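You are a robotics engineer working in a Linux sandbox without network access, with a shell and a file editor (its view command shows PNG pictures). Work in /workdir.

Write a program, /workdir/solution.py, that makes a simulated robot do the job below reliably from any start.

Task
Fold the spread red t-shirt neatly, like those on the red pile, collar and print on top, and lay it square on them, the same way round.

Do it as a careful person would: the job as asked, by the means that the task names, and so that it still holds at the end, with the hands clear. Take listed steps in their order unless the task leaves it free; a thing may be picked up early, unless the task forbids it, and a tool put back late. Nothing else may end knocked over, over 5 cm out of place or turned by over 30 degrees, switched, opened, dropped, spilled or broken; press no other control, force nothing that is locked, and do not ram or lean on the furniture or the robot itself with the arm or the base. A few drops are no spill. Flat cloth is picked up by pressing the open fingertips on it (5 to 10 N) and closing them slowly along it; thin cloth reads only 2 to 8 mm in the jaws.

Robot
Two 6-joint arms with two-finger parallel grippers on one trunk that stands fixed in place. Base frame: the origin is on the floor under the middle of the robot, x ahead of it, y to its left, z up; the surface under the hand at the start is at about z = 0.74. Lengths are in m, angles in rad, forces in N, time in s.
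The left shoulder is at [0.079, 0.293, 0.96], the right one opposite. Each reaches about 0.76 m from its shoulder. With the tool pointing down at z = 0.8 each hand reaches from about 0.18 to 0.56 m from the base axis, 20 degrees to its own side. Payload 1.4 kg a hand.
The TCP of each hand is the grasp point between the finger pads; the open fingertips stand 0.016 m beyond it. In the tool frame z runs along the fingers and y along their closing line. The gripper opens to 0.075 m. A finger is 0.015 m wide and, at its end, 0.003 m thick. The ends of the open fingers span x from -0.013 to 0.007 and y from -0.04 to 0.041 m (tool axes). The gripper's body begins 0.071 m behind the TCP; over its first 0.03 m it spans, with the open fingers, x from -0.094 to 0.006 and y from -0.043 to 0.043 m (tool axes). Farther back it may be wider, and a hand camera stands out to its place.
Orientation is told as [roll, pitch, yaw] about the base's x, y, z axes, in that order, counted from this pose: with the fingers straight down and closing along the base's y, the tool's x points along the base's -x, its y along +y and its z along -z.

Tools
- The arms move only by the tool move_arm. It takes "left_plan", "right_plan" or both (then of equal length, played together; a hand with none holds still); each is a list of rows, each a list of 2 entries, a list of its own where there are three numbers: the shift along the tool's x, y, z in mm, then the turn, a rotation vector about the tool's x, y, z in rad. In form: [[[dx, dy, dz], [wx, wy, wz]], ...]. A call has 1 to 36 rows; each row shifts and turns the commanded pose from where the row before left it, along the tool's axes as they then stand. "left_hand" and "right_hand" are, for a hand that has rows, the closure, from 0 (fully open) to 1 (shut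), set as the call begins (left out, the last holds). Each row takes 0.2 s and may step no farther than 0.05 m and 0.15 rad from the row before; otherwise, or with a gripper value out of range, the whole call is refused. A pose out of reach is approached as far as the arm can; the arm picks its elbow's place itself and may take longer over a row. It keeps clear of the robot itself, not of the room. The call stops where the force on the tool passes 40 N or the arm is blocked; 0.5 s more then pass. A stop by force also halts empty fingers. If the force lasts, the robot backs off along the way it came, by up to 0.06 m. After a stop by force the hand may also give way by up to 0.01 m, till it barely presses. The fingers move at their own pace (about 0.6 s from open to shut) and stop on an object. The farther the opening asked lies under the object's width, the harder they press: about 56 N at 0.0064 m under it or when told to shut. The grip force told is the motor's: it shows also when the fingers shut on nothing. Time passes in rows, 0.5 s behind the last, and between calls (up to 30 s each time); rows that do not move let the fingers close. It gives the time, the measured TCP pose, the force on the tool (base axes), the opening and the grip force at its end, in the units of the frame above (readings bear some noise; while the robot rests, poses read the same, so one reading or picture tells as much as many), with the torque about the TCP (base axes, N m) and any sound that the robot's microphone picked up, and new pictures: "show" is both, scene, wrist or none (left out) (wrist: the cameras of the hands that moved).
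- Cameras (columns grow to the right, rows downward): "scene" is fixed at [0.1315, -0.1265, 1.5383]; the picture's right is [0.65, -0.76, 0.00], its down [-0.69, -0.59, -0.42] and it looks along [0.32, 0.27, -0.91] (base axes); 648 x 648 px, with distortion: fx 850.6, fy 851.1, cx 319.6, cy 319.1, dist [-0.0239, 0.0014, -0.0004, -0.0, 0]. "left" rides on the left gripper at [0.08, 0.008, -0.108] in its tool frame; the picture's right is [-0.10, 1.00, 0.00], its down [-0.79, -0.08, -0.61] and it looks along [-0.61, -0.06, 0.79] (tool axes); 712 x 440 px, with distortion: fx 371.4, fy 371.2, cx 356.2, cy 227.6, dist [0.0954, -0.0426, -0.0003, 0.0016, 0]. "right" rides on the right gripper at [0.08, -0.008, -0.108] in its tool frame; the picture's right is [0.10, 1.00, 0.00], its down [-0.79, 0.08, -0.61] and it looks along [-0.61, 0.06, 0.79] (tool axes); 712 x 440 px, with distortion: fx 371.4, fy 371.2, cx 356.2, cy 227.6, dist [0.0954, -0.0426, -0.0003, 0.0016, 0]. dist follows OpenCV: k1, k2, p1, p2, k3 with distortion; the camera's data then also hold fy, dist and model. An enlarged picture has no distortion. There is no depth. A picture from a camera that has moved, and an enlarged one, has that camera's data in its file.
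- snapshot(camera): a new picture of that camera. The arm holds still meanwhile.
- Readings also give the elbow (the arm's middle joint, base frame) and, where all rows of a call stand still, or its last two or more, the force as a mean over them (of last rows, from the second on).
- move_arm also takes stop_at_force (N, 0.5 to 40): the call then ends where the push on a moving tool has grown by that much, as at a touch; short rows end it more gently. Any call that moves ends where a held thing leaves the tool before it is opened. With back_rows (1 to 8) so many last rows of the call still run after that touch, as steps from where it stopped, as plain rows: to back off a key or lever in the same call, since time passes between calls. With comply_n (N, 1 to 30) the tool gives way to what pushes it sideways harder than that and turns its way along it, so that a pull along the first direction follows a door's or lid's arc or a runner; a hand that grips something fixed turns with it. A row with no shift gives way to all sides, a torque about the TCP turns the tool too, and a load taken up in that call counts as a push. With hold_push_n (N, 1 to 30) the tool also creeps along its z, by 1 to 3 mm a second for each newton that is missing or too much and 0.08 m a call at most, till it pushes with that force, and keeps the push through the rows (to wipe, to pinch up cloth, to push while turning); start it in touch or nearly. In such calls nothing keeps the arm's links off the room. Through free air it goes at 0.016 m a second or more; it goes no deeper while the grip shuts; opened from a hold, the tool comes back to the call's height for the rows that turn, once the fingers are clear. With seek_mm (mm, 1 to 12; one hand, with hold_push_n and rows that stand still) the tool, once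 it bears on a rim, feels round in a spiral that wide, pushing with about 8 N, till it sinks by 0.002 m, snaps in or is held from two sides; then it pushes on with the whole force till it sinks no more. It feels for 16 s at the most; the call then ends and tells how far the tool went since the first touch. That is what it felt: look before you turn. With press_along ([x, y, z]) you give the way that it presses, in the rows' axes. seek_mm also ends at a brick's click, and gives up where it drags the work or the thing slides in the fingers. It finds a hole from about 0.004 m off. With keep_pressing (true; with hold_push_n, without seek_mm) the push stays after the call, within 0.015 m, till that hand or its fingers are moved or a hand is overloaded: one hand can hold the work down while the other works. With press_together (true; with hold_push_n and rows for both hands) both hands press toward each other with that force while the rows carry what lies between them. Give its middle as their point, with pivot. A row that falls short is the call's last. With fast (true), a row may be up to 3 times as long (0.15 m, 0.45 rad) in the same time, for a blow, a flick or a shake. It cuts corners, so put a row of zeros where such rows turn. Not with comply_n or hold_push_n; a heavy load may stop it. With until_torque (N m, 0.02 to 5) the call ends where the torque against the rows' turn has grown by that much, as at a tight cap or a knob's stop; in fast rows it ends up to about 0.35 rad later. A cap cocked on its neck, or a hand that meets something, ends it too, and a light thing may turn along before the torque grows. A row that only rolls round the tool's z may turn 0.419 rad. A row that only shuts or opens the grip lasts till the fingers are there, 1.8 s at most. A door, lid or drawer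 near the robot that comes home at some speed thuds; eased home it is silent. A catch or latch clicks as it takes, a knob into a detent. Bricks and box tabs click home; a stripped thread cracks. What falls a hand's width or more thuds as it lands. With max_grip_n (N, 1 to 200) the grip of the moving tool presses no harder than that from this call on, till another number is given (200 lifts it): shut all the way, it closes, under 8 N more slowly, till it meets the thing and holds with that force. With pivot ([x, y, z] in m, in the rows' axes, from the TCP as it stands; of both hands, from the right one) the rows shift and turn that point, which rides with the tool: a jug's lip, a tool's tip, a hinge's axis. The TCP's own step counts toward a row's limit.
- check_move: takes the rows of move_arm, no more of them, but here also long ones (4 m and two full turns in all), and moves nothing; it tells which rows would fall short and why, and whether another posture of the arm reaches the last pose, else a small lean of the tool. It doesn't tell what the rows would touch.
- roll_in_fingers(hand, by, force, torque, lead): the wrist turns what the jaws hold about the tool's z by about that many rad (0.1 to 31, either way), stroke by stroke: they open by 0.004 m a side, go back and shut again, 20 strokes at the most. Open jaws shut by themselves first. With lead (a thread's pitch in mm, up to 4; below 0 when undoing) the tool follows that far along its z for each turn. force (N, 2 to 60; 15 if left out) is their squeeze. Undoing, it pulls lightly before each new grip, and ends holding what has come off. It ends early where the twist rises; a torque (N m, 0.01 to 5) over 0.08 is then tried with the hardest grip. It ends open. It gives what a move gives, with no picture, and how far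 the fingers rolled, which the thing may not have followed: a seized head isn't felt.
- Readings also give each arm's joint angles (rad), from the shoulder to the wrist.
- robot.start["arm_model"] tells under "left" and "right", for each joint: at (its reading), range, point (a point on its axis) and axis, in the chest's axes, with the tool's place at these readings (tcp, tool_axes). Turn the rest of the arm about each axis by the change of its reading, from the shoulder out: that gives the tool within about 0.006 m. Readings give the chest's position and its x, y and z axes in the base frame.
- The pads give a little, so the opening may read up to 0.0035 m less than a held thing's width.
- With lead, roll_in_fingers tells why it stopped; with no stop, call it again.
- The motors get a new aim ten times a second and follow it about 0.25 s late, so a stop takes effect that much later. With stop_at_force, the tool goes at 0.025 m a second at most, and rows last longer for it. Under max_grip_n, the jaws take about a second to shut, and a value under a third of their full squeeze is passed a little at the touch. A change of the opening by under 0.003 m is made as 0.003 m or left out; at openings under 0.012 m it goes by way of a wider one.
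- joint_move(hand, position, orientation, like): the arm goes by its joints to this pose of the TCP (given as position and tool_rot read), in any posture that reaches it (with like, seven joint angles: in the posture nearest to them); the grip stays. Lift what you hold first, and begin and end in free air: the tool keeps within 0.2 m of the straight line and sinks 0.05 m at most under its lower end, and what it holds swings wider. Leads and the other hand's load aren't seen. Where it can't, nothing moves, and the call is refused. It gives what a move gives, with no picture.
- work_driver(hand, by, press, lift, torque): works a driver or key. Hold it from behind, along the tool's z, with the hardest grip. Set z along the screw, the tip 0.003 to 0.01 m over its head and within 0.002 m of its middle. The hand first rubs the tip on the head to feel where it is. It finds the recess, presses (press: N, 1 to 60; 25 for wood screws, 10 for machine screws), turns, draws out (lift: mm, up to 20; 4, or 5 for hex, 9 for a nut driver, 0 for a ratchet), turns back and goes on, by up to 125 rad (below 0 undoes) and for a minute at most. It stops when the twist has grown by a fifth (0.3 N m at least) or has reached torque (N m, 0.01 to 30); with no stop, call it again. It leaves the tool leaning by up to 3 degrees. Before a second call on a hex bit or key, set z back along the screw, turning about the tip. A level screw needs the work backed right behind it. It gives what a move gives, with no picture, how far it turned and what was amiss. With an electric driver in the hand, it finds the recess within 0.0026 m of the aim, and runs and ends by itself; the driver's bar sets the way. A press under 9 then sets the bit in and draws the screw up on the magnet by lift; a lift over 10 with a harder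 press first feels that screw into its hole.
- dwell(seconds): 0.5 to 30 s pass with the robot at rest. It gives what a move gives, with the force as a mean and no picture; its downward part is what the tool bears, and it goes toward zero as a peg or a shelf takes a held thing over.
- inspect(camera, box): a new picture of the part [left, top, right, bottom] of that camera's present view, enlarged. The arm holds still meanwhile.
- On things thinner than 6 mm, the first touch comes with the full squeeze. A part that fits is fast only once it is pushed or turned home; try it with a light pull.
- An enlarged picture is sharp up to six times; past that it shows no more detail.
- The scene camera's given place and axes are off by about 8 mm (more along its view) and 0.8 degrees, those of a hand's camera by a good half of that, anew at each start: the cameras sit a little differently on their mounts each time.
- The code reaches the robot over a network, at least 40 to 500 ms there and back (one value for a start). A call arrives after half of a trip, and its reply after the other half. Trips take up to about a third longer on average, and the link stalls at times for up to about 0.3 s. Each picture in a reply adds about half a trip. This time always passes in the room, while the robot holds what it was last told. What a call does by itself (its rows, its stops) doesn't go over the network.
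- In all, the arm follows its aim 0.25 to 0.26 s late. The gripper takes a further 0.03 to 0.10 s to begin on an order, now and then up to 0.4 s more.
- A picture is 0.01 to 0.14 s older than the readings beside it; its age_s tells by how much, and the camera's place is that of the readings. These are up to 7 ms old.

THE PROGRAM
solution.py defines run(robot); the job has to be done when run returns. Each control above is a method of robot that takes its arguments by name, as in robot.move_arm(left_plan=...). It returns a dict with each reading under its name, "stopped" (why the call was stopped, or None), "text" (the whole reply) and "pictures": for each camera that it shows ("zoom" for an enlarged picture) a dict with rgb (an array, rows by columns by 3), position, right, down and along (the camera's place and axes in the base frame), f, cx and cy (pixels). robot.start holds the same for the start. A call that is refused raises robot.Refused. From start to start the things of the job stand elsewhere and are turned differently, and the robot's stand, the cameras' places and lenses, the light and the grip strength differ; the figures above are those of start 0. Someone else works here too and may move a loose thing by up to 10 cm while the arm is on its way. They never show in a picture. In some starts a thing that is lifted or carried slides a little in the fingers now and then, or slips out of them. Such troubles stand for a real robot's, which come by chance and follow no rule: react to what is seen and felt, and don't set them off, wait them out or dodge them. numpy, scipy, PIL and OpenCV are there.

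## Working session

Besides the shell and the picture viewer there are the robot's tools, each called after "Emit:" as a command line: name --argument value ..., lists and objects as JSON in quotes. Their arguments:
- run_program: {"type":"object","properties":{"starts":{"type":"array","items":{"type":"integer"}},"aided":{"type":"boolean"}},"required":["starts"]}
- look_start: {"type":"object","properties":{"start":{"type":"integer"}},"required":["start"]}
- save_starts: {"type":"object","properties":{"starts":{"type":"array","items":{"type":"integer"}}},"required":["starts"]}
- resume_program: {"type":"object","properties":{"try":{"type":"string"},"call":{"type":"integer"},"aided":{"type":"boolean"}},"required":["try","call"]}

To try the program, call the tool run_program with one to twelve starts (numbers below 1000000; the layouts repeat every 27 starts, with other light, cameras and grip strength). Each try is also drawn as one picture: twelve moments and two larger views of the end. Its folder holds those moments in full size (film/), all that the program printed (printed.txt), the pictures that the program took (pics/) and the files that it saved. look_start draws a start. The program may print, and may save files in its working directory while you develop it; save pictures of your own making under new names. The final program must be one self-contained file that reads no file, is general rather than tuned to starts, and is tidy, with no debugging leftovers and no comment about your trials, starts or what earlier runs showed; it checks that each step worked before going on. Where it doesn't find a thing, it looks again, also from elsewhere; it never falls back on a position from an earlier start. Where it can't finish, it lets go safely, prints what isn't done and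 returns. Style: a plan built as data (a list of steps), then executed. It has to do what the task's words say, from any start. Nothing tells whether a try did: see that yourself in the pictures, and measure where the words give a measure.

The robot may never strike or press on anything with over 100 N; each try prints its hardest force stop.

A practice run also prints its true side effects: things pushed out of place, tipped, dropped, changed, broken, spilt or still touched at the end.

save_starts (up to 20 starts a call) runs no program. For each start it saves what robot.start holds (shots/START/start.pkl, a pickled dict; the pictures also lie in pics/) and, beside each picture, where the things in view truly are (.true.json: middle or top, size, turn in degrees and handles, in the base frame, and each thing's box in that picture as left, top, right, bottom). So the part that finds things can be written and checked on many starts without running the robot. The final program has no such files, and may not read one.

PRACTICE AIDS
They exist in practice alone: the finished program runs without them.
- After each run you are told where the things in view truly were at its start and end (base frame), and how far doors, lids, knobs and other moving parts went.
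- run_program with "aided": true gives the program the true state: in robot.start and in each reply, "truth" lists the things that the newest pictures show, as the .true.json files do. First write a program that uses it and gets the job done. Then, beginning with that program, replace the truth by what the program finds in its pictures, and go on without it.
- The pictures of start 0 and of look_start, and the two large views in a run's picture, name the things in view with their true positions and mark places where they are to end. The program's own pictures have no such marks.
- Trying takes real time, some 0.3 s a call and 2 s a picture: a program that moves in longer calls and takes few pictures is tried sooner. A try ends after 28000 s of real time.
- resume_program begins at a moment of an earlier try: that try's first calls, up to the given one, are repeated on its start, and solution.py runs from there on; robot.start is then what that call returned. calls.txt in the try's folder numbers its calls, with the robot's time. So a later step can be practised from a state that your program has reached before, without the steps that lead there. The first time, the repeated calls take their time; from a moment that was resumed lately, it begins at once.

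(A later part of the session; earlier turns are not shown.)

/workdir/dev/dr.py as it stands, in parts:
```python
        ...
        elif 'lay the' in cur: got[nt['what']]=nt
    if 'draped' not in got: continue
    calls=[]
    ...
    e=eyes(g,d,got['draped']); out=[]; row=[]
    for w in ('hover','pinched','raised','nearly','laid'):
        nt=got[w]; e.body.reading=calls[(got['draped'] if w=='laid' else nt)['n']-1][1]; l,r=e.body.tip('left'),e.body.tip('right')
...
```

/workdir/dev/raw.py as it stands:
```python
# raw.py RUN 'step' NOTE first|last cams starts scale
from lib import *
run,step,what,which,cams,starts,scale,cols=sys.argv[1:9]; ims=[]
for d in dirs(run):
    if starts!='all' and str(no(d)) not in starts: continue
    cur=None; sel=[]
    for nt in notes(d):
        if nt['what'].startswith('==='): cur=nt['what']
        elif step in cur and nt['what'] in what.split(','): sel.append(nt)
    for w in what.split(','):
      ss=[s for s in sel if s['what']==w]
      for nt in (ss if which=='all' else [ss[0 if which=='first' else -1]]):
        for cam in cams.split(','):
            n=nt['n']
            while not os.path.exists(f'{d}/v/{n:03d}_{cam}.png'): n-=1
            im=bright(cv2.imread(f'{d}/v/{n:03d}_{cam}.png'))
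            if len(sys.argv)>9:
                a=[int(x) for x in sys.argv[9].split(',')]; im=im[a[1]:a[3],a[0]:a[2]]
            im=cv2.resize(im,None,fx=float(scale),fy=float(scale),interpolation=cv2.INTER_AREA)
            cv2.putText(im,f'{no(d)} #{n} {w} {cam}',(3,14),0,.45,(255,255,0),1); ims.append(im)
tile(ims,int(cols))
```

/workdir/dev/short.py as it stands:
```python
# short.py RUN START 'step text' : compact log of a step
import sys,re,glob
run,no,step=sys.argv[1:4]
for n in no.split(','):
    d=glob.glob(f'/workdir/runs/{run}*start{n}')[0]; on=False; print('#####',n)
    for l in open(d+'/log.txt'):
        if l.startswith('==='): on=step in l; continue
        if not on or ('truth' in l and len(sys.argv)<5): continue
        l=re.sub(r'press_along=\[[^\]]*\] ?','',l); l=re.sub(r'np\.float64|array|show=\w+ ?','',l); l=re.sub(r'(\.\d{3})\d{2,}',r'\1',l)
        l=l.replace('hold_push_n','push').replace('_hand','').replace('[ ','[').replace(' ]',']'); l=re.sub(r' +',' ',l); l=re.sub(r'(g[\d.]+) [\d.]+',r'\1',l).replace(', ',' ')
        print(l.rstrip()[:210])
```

View /workdir/dev/m.png

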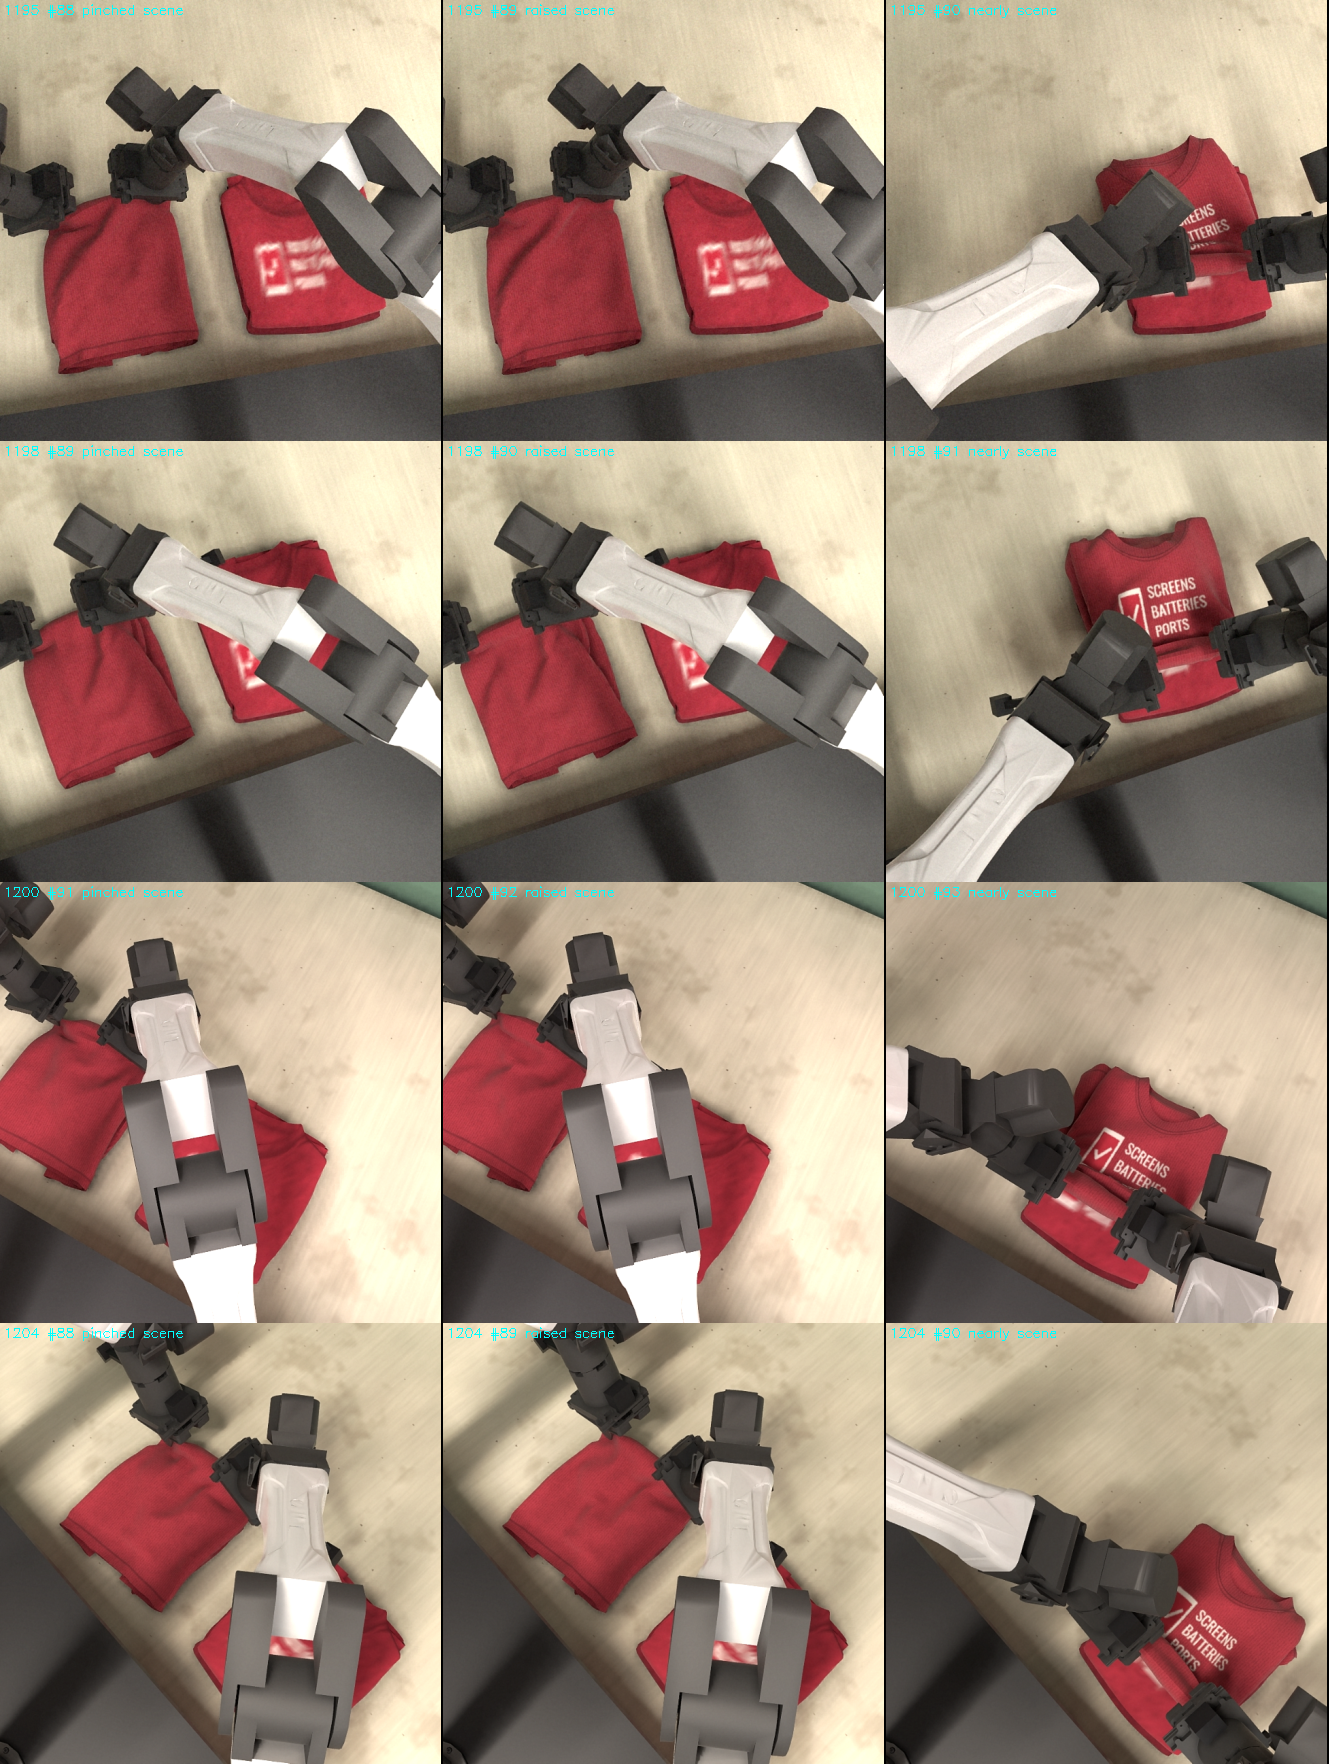

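```bash
cd /workdir/dev && grep -l "hanging" ../runs/*/log.txt | cut -d/ -f3 | cut -c1-3 | uniq -c; grep -l "beyond" ../runs/*/log.txt | cut -d/ -f3 | cut -c1-3 | uniq -c; python3 short.py 038 1200 'lay the' | cut -c1-260
```

```text
      6 018
     12 022
     11 024
     12 025
      5 027
      6 018
     12 022
     11 024
     12 025
      5 027
##### 1200
#84 [219.8] n=7 l [0.331 0.44 0.95] a[-1.11 -0. -0. ] F[3 0 0] g0.0061 | r [0.328 -0.44 0.948] a[1.1 0. -0.] F[-5 2 -3] g0.0065
 * found 0.9892 shirt [0.326 0.142 3.163 0.233 0.199 -0.011]
 * look 0.0 shirt [0.327 0.142 3.163 0.231 0.199 -0.002]
#85 [224.1] n=15 left=0.33 right=0.33 l [0.431 0.224 0.774] a[-1.55 -0.14 0.45] F[0 0 1] g0.05 | r [0.438 0.066 0.778] a[1.57 0.14 0.54] F[0 -2 2] g0.0498
 * approached 0.0 shirt [0.327 0.142 3.163 0.231 0.199 -0.002]
 * hover {'left': ([-0. -0.]) 'right': ([0. -0.])} {'left': ([0.  0.02]) 'right': ([0.  -0.022])} shirt [0.327 0.142 3.163 0.231 0.199 -0.002]
#86 [225.4] n=1 l [0.433 0.225 0.762] a[-1.55 -0.14 0.45] F[1 0 2] g0.05 | r [0.438 0.067 0.764] a[1.58 0.13 0.54] F[1 -1 1] g0.0498
#87 [228.1] n=10 push=6 l [0.43 0.225 0.74] a[-1.55 -0.13 0.45] F[0 0 6] g0.05 | r [0.435 0.066 0.746] a[1.58 0.13 0.54] F[2 0 6] g0.0496
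#88 [229.6] n=4 push=6 l [0.43 0.225 0.74] a[-1.55 -0.13 0.45] F[2 1 8] g0.0498 | r [0.435 0.067 0.746] a[1.58 0.13 0.54] F[1 -1 7] g0.0496
#89 [231.3] n=5 push=6 l [0.43 0.224 0.742] a[-1.54 0.05 0.47] F[1 2 9] g0.05 | r [0.436 0.072 0.748] a[1.58 -0.06 0.49] F[1 -2 10] g0.0498
#90 [232.8] n=4 push=6 l [0.43 0.224 0.741] a[-1.54 -0.02 0.46] F[-1 1 8] g0.05 | r [0.437 0.073 0.746] a[1.58 0.03 0.47] F[-3 -3 6] g0.0498
 * level {'left': ([3.085 0.755 2.814]) 'right': ([4.068 0.618 2.939])} shirt [0.327 0.142 3.163 0.231 0.199 -0.002]
#91 [234.4] n=4 push=6 left=1.0 right=1.0 l [0.423 0.224 0.74] a[-1.54 0.02 0.48] F[2 3 8] g0.0047 | r [0.425 0.078 0.747] a[1.58 0.02 0.51] F[1 -1 8] g0.0055
 * pinched {'left': ([-0.088 -0.078]) 'right': ([-0.088 0.068])} {'left': ([-0.07  -0.081]) 'right': ([-0.074 0.078])} shirt [0.336 0.145 3.151 0.231 0.199 -0.002]
#92 [236.1] n=2 l [0.42 0.223 0.77] a[-1.54 0.03 0.48] F[-3 0 0] g0.0046 | r [0.424 0.078 0.764] a[1.58 0.01 0.51] F[5 4 -2] g0.0055
 * raised 0.0 shirt [0.336 0.145 3.151 0.231 0.199 -0.002]
#93 [242.7] n=27 l [0.289 -0.052 0.826] a[-1.59 0.11 0.5] F[2 -3 0] g0.0042 | r [0.279 -0.207 0.826] a[1.55 -0.1 0.52] F[2 0 0] g0.0055
 * nearly shirt [0.336 0.145 3.151 0.231 0.199 -0.002]
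#94 [244.4] n=3 l [0.248 -0.051 0.801] a[-1.59 0.11 0.5] F[3 -3 -1] g0.0042 | r [0.24 -0.209 0.799] a[1.56 -0.12 0.52] F[5 0 0] g0.0055
#95 [245.4] n=1 l [0.247 -0.049 0.801] a[-1.59 0.11 0.48] F[1 -2 -1] g0.0042 | r [0.24 -0.207 0.801] a[1.55 -0.11 0.52] F[1 -1 -2] g0.0055
 * draped shirt [0.338 -0.13 -0.018 0.231 0.199 -0.002]
#96 [246.9] n=4 left=0.53 right=0.53 l [0.224 -0.042 0.801] a[-1.59 0.08 0.46] F[2 -3 -1] g0.0352 | r [0.215 -0.211 0.802] a[1.59 -0.01 0.49] F[-2 1 1] g0.0346
#97 [248.4] n=4 l [0.218 -0.041 0.891] a[-1.59 0.08 0.45] F[0 1 -1] g0.0352 | r [0.207 -0.214 0.89] a[1.59 -0.01 0.48] F[-1 -2 -3] g0.0346
#98 [251.7] n=12 l [0.329 0.44 0.951] a[-1.1 0. -0.01] F[-5 -3 -3] g0.0352 | r [0.329 -0.439 0.949] a[1.1 0.01 -0. ] F[-5 2 -3] g0.0346
 * laid shirt [0.338 -0.13 -0.018 0.231 0.199 -0.002]
#99 [252.9] n=1 l [0.33 0.439 0.95] a[-1.1 -0. -0.] F[-2 -2 -1] g0.0352 | r [0.33 -0.44 0.949] a[1.1 0. -0.] F[-2 1 -1] g0.0346
#100 [256.5] n=12 left=0.92 l [0.283 -0.054 0.971] a[-1.07 0.03 0.17] F[-3 7 -3] g0.0065 | r [0.33 -0.44 0.952] a[1.1 -0.01 -0. ] F[3 -1 0] g0.0346
#101 [259.7] n=11 right=0.92 l [0.328 0.437 0.948] a[-1.09 0.01 0.01] F[-3 -2 -1] g0.0065 | r [0.256 -0.174 0.967] a[0.59 -0.01 -0.06] F[-1 -2 0] g0.0051
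 * found 0.9164 shirt [0.326 -0.13 -0.018 0.232 0.201 0.14]
 * pile shirt [0.323 -0.129 0.046 0.229 0.208 0.167] pile [0.323 -0.129 0.046 0.229 0.208 0.167]
 * checked 0.0 0.003 shirt [0.323 -0.129 0.046 0.229 0.208 0.167]
```

```bash
cd /workdir/dev && sed -e "s/('hover','pinched','raised','nearly','laid')/('pinched','hanging','beyond','laid')/" -e "s/if 'draped' not in got: continue/if not all(k in got for k in ('draped','hanging','beyond','laid')): continue/" -e "s/R\[:,20\]/R[:,15]/; s/R\[:,21\]/R[:,16]/" -e "s/dz{(l-r)\[2\]\*1000:3.0f}\")/dz{(l-r)[2]*1000:3.0f} nz{(t['neck'][2]-m[2])*1000:4.0f}\")/" dr.py > dr2.py && OMP_NUM_THREADS=1 python3 dr2.py 024+025+027 2>&1 | cut -c1-230
```

```text
1038 pinc n   3 h  -0 hd   5 dx   4 dz  0 nz  -4 | hang n   3 h  14 hd   6 dx  10 dz  5 nz-226 | beyo n  -7 h   5 hd   5 dx  -3 dz -1 nz-215 | laid n   6 h  13 hd  13 dx  -3 dz  0 nz -18 [5.5 4.8]
1039 pinc n  -0 h  -2 hd -50 dx  18 dz -4 nz  -2 | hang n  10 h  -8 hd  31 dx  21 dz -1 nz-239 | beyo n   8 h  -4 hd   7 dx  -2 dz  6 nz-220 | laid n  16 h  -0 hd   8 dx  -5 dz -0 nz -32 [4.9 4.6]
1040 pinc n   3 h  -8 hd  31 dx  13 dz-13 nz  -3 | hang n   1 h  14 hd  49 dx  15 dz  5 nz-232 | beyo n -18 h  -2 hd  24 dx  -8 dz -8 nz-219 | laid n -26 h  -3 hd  12 dx  -8 dz  1 nz -18 [4.6 7.3]
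1042 pinc n  -9 h   1 hd  11 dx   5 dz-11 nz  -7 | hang n  15 h   5 hd  11 dx  11 dz  4 nz-237 | beyo n  -0 h -15 hd   0 dx  -3 dz  2 nz-219 | laid n  12 h   1 hd  -3 dx  -6 dz  3 nz -18 [6.5 4.2]
1043 pinc n  -8 h  -1 hd  11 dx   0 dz -4 nz  -4 | hang n -18 h   2 hd  15 dx   3 dz  4 nz-226 | beyo n -24 h  -5 hd  14 dx  -6 dz -0 nz-212 | laid n -29 h  -5 hd  27 dx  -5 dz  1 nz -19 [4.8 6. ]
1044 pinc n   8 h   6 hd -21 dx  -3 dz  6 nz  -3 | hang n  25 h  14 hd   5 dx   5 dz  6 nz-235 | beyo n  12 h   0 hd   1 dx  -1 dz  1 nz-222 | laid n  27 h   8 hd   9 dx   3 dz  0 nz -23 [4.4 6.5]
1045 pinc n  -4 h  10 hd -13 dx  -1 dz -4 nz  -4 | hang n  15 h  24 hd -11 dx  -1 dz  7 nz-222 | beyo n   0 h   6 hd  -6 dx   2 dz  1 nz-218 | laid n  10 h  20 hd  -1 dx  -2 dz -0 nz -18 [4.8 5.4]
1046 pinc n  11 h   5 hd -15 dx  -2 dz  2 nz  -1 | hang n  26 h   9 hd -12 dx   3 dz  5 nz-231 | beyo n  11 h  -2 hd -19 dx  -3 dz  2 nz-226 | laid n  21 h   2 hd   2 dx   1 dz  1 nz -19 [5.2 5.2]
1047 pinc n 113 h  97 hd 182 dx -11 dz -6 nz  -2 | hang n 115 h -20 hd  33 dx  -8 dz  6 nz -72 | beyo n 117 h  25 hd -91 dx  -2 dz -2 nz -77 | laid n 111 h   9 hd -86 dx   1 dz -1 nz -41 [3.2 1.9]
1048 pinc n   5 h  15 hd   0 dx   4 dz  4 nz  -3 | hang n  12 h  12 hd  20 dx   6 dz  7 nz-231 | beyo n  -2 h   1 hd  25 dx  -1 dz  4 nz-215 | laid n   1 h  -2 hd  13 dx   1 dz  2 nz -22 [7. 7.]
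1049 pinc n   5 h  14 hd  10 dx   4 dz-10 nz   1 | hang n  -2 h  12 hd  19 dx  13 dz  2 nz-219 | beyo n  -5 h   3 hd  16 dx  -5 dz  1 nz-212 | laid n -22 h   1 hd  32 dx  -5 dz  0 nz -18 [3.7 4.3]
1050 pinc n   9 h  16 hd -11 dx  -6 dz -3 nz  -0 | hang n  26 h  15 hd   2 dx   4 dz  7 nz-213 | beyo n  11 h  -6 hd  32 dx  14 dz -1 nz-213 | laid n   2 h -15 hd  12 dx  17 dz  1 nz -15 [4.8 4.3]
1051 pinc n   4 h   3 hd  -6 dx -13 dz -4 nz  -9 | hang n  24 h  -1 hd -16 dx -12 dz 12 nz-224 | beyo n  -4 h -29 hd -10 dx  -3 dz -1 nz-214 | laid n   2 h -23 hd   4 dx  -2 dz -2 nz -29 [4.9 4.9]
1052 pinc n  12 h   4 hd   5 dx  -4 dz -3 nz  -5 | hang n  16 h  13 hd  20 dx   3 dz  7 nz-232 | beyo n  -5 h   1 hd  62 dx  28 dz -2 nz-215 | laid n -50 h -39 hd  67 dx  35 dz  3 nz -26 [5.9 5. ]
1053 pinc n  17 h  -0 hd -21 dx -16 dz  2 nz  -4 | hang n  25 h   5 hd  -8 dx  -6 dz  8 nz-220 | beyo n   0 h -11 hd  -1 dx  -3 dz -3 nz-214 | laid n  22 h   0 hd  24 dx  -3 dz -0 nz -21 [5.  5.2]
1054 pinc n   8 h   1 hd -12 dx  -5 dz  6 nz  -4 | hang n   9 h   4 hd  14 dx   2 dz  5 nz-218 | beyo n  -4 h  -5 hd  16 dx   7 dz  3 nz-211 | laid n  -6 h -18 hd  49 dx  11 dz  3 nz -20 [5.  5.7]
1055 pinc n   4 h   1 hd  10 dx -16 dz  1 nz  -7 | hang n  -4 h -19 hd   2 dx  -9 dz  7 nz-225 | beyo n -19 h -31 hd  46 dx  17 dz  3 nz-219 | laid n -55 h -63 hd  43 dx  26 dz  5 nz -24 [5.3 5. ]
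1056 pinc n  12 h   4 hd  -9 dx -13 dz -4 nz  -1 | hang n  28 h  -3 hd  -6 dx  -2 dz  7 nz-220 | beyo n   9 h -13 hd  66 dx  31 dz  0 nz-219 | laid n -32 h -65 hd  50 dx  38 dz  2 nz -19 [6.5 4.3]
1057 pinc n   8 h  36 hd -24 dx -13 dz  8 nz  -3 | hang n   8 h  16 hd   0 dx   0 dz  5 nz-216 | beyo n  -5 h   3 hd  14 dx  28 dz -1 nz-215 | laid n -30 h -28 hd  37 dx  39 dz  6 nz -17 [5.6 4.8]
1058 pinc n   1 h   2 hd -27 dx  -6 dz -1 nz  -7 | hang n  20 h  16 hd -20 dx  -2 dz  8 nz-232 | beyo n   5 h   2 hd -10 dx   1 dz  5 nz-222 | laid n   2 h   7 hd -11 dx   1 dz  0 nz -24 [4.2 5.1]
1059 pinc n   2 h  -9 hd  20 dx -21 dz-19 nz  -8 | hang n  16 h  -9 hd  24 dx -13 dz 15 nz-224 | beyo n -22 h -14 hd  93 dx  61 dz  3 nz-211 | laid n-117 h-124 hd 113 dx  66 dz  1 nz -35 [4.6 4.6]
1060 pinc n  39 h  15 hd -33 dx  -3 dz  6 nz  -5 | hang n  32 h   2 hd  -3 dx   7 dz  2 nz-226 | beyo n  25 h  -5 hd   1 dx  24 dz -1 nz-222 | laid n   5 h -30 hd  59 dx  29 dz  5 nz -23 [5.6 4.6]
1061 pinc n   9 h   3 hd -13 dx  -5 dz  1 nz  -5 | hang n  24 h   8 hd   5 dx   1 dz  7 nz-212 | beyo n   2 h  14 hd   7 dx  12 dz -4 nz-209 | laid n   3 h -20 hd  35 dx  16 dz  3 nz -14 [6.  5.3]
1062 pinc n  10 h   0 hd -27 dx  -2 dz  9 nz  -4 | hang n  23 h  -1 hd -17 dx   1 dz  5 nz-225 | beyo n   4 h -22 hd  -4 dx   0 dz -3 nz-223 | laid n  31 h  -2 hd  10 dx   3 dz  4 nz -21 [5.3 5.3]
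1064 pinc n   5 h  -1 hd -24 dx -10 dz -3 nz  -3 | hang n  18 h  -2 hd  -8 dx   8 dz  1 nz-210 | beyo n   5 h -16 hd -16 dx   6 dz -5 nz-205 | laid n   9 h -13 hd  17 dx   9 dz -4 nz -15 [7.  7.3]
1067 pinc n   2 h  -3 hd -23 dx   2 dz  0 nz  -4 | hang n -17 h  15 hd   6 dx  -2 dz 11 nz-239 | beyo n -35 h   6 hd  -3 dx  -6 dz  1 nz-225 | laid n -39 h   5 hd  38 dx  -8 dz  3 nz -33 [1.6 4.1]
1071 pinc n  15 h  12 hd -26 dx -19 dz  0 nz  -1 | hang n  33 h -22 hd -27 dx -14 dz -2 nz-242 | beyo n  25 h -34 hd -24 dx  -5 dz -6 nz-237 | laid n  40 h -12 hd  -2 dx   3 dz -3 nz -31 [2.7 1.8]
1072 pinc n   4 h   6 hd -26 dx -11 dz  7 nz  -6 | hang n  14 h   2 hd   0 dx  20 dz -6 nz-227 | beyo n  -3 h -13 hd -10 dx   9 dz-12 nz-212 | laid n  20 h   1 hd   3 dx  21 dz -6 nz -25 [7.8 5.3]
mean [ 10.28   8.07  -3.43  -4.6   -1.27  17.73   4.16   4.79   2.2    5.37   2.9   -5.83   8.39   6.7   -0.59  -2.46 -14.1   20.5    9.81   1.02   0.09]
sd [21.62 19.11 39.89  9.09  6.37 22.8  11.6  17.25  8.94  4.08 25.66 12.94 32.78 15.37  3.83 38.77 29.19 33.17 17.85  2.64  1.25]
corr laid neck [ 0.57  0.57  0.29  0.1   0.35  0.67 -0.16 -0.2   0.1  -0.43  0.77  0.21 -0.89 -0.62 -0.25  1.    0.72 -0.88 -0.57 -0.36  0.2 ]
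corr laid hem [ 0.07  0.19 -0.    0.53  0.32  0.07  0.4  -0.09  0.43 -0.41  0.23  0.37 -0.73 -0.89 -0.15  0.72  1.   -0.74 -0.87 -0.28 -0.23]
```

```bash
cd /workdir/dev && OMP_NUM_THREADS=1 python3 raw.py 038 'lay the' pinched last left,right all 0.5 6 130,100,580,420
```

```text
(no output)
```

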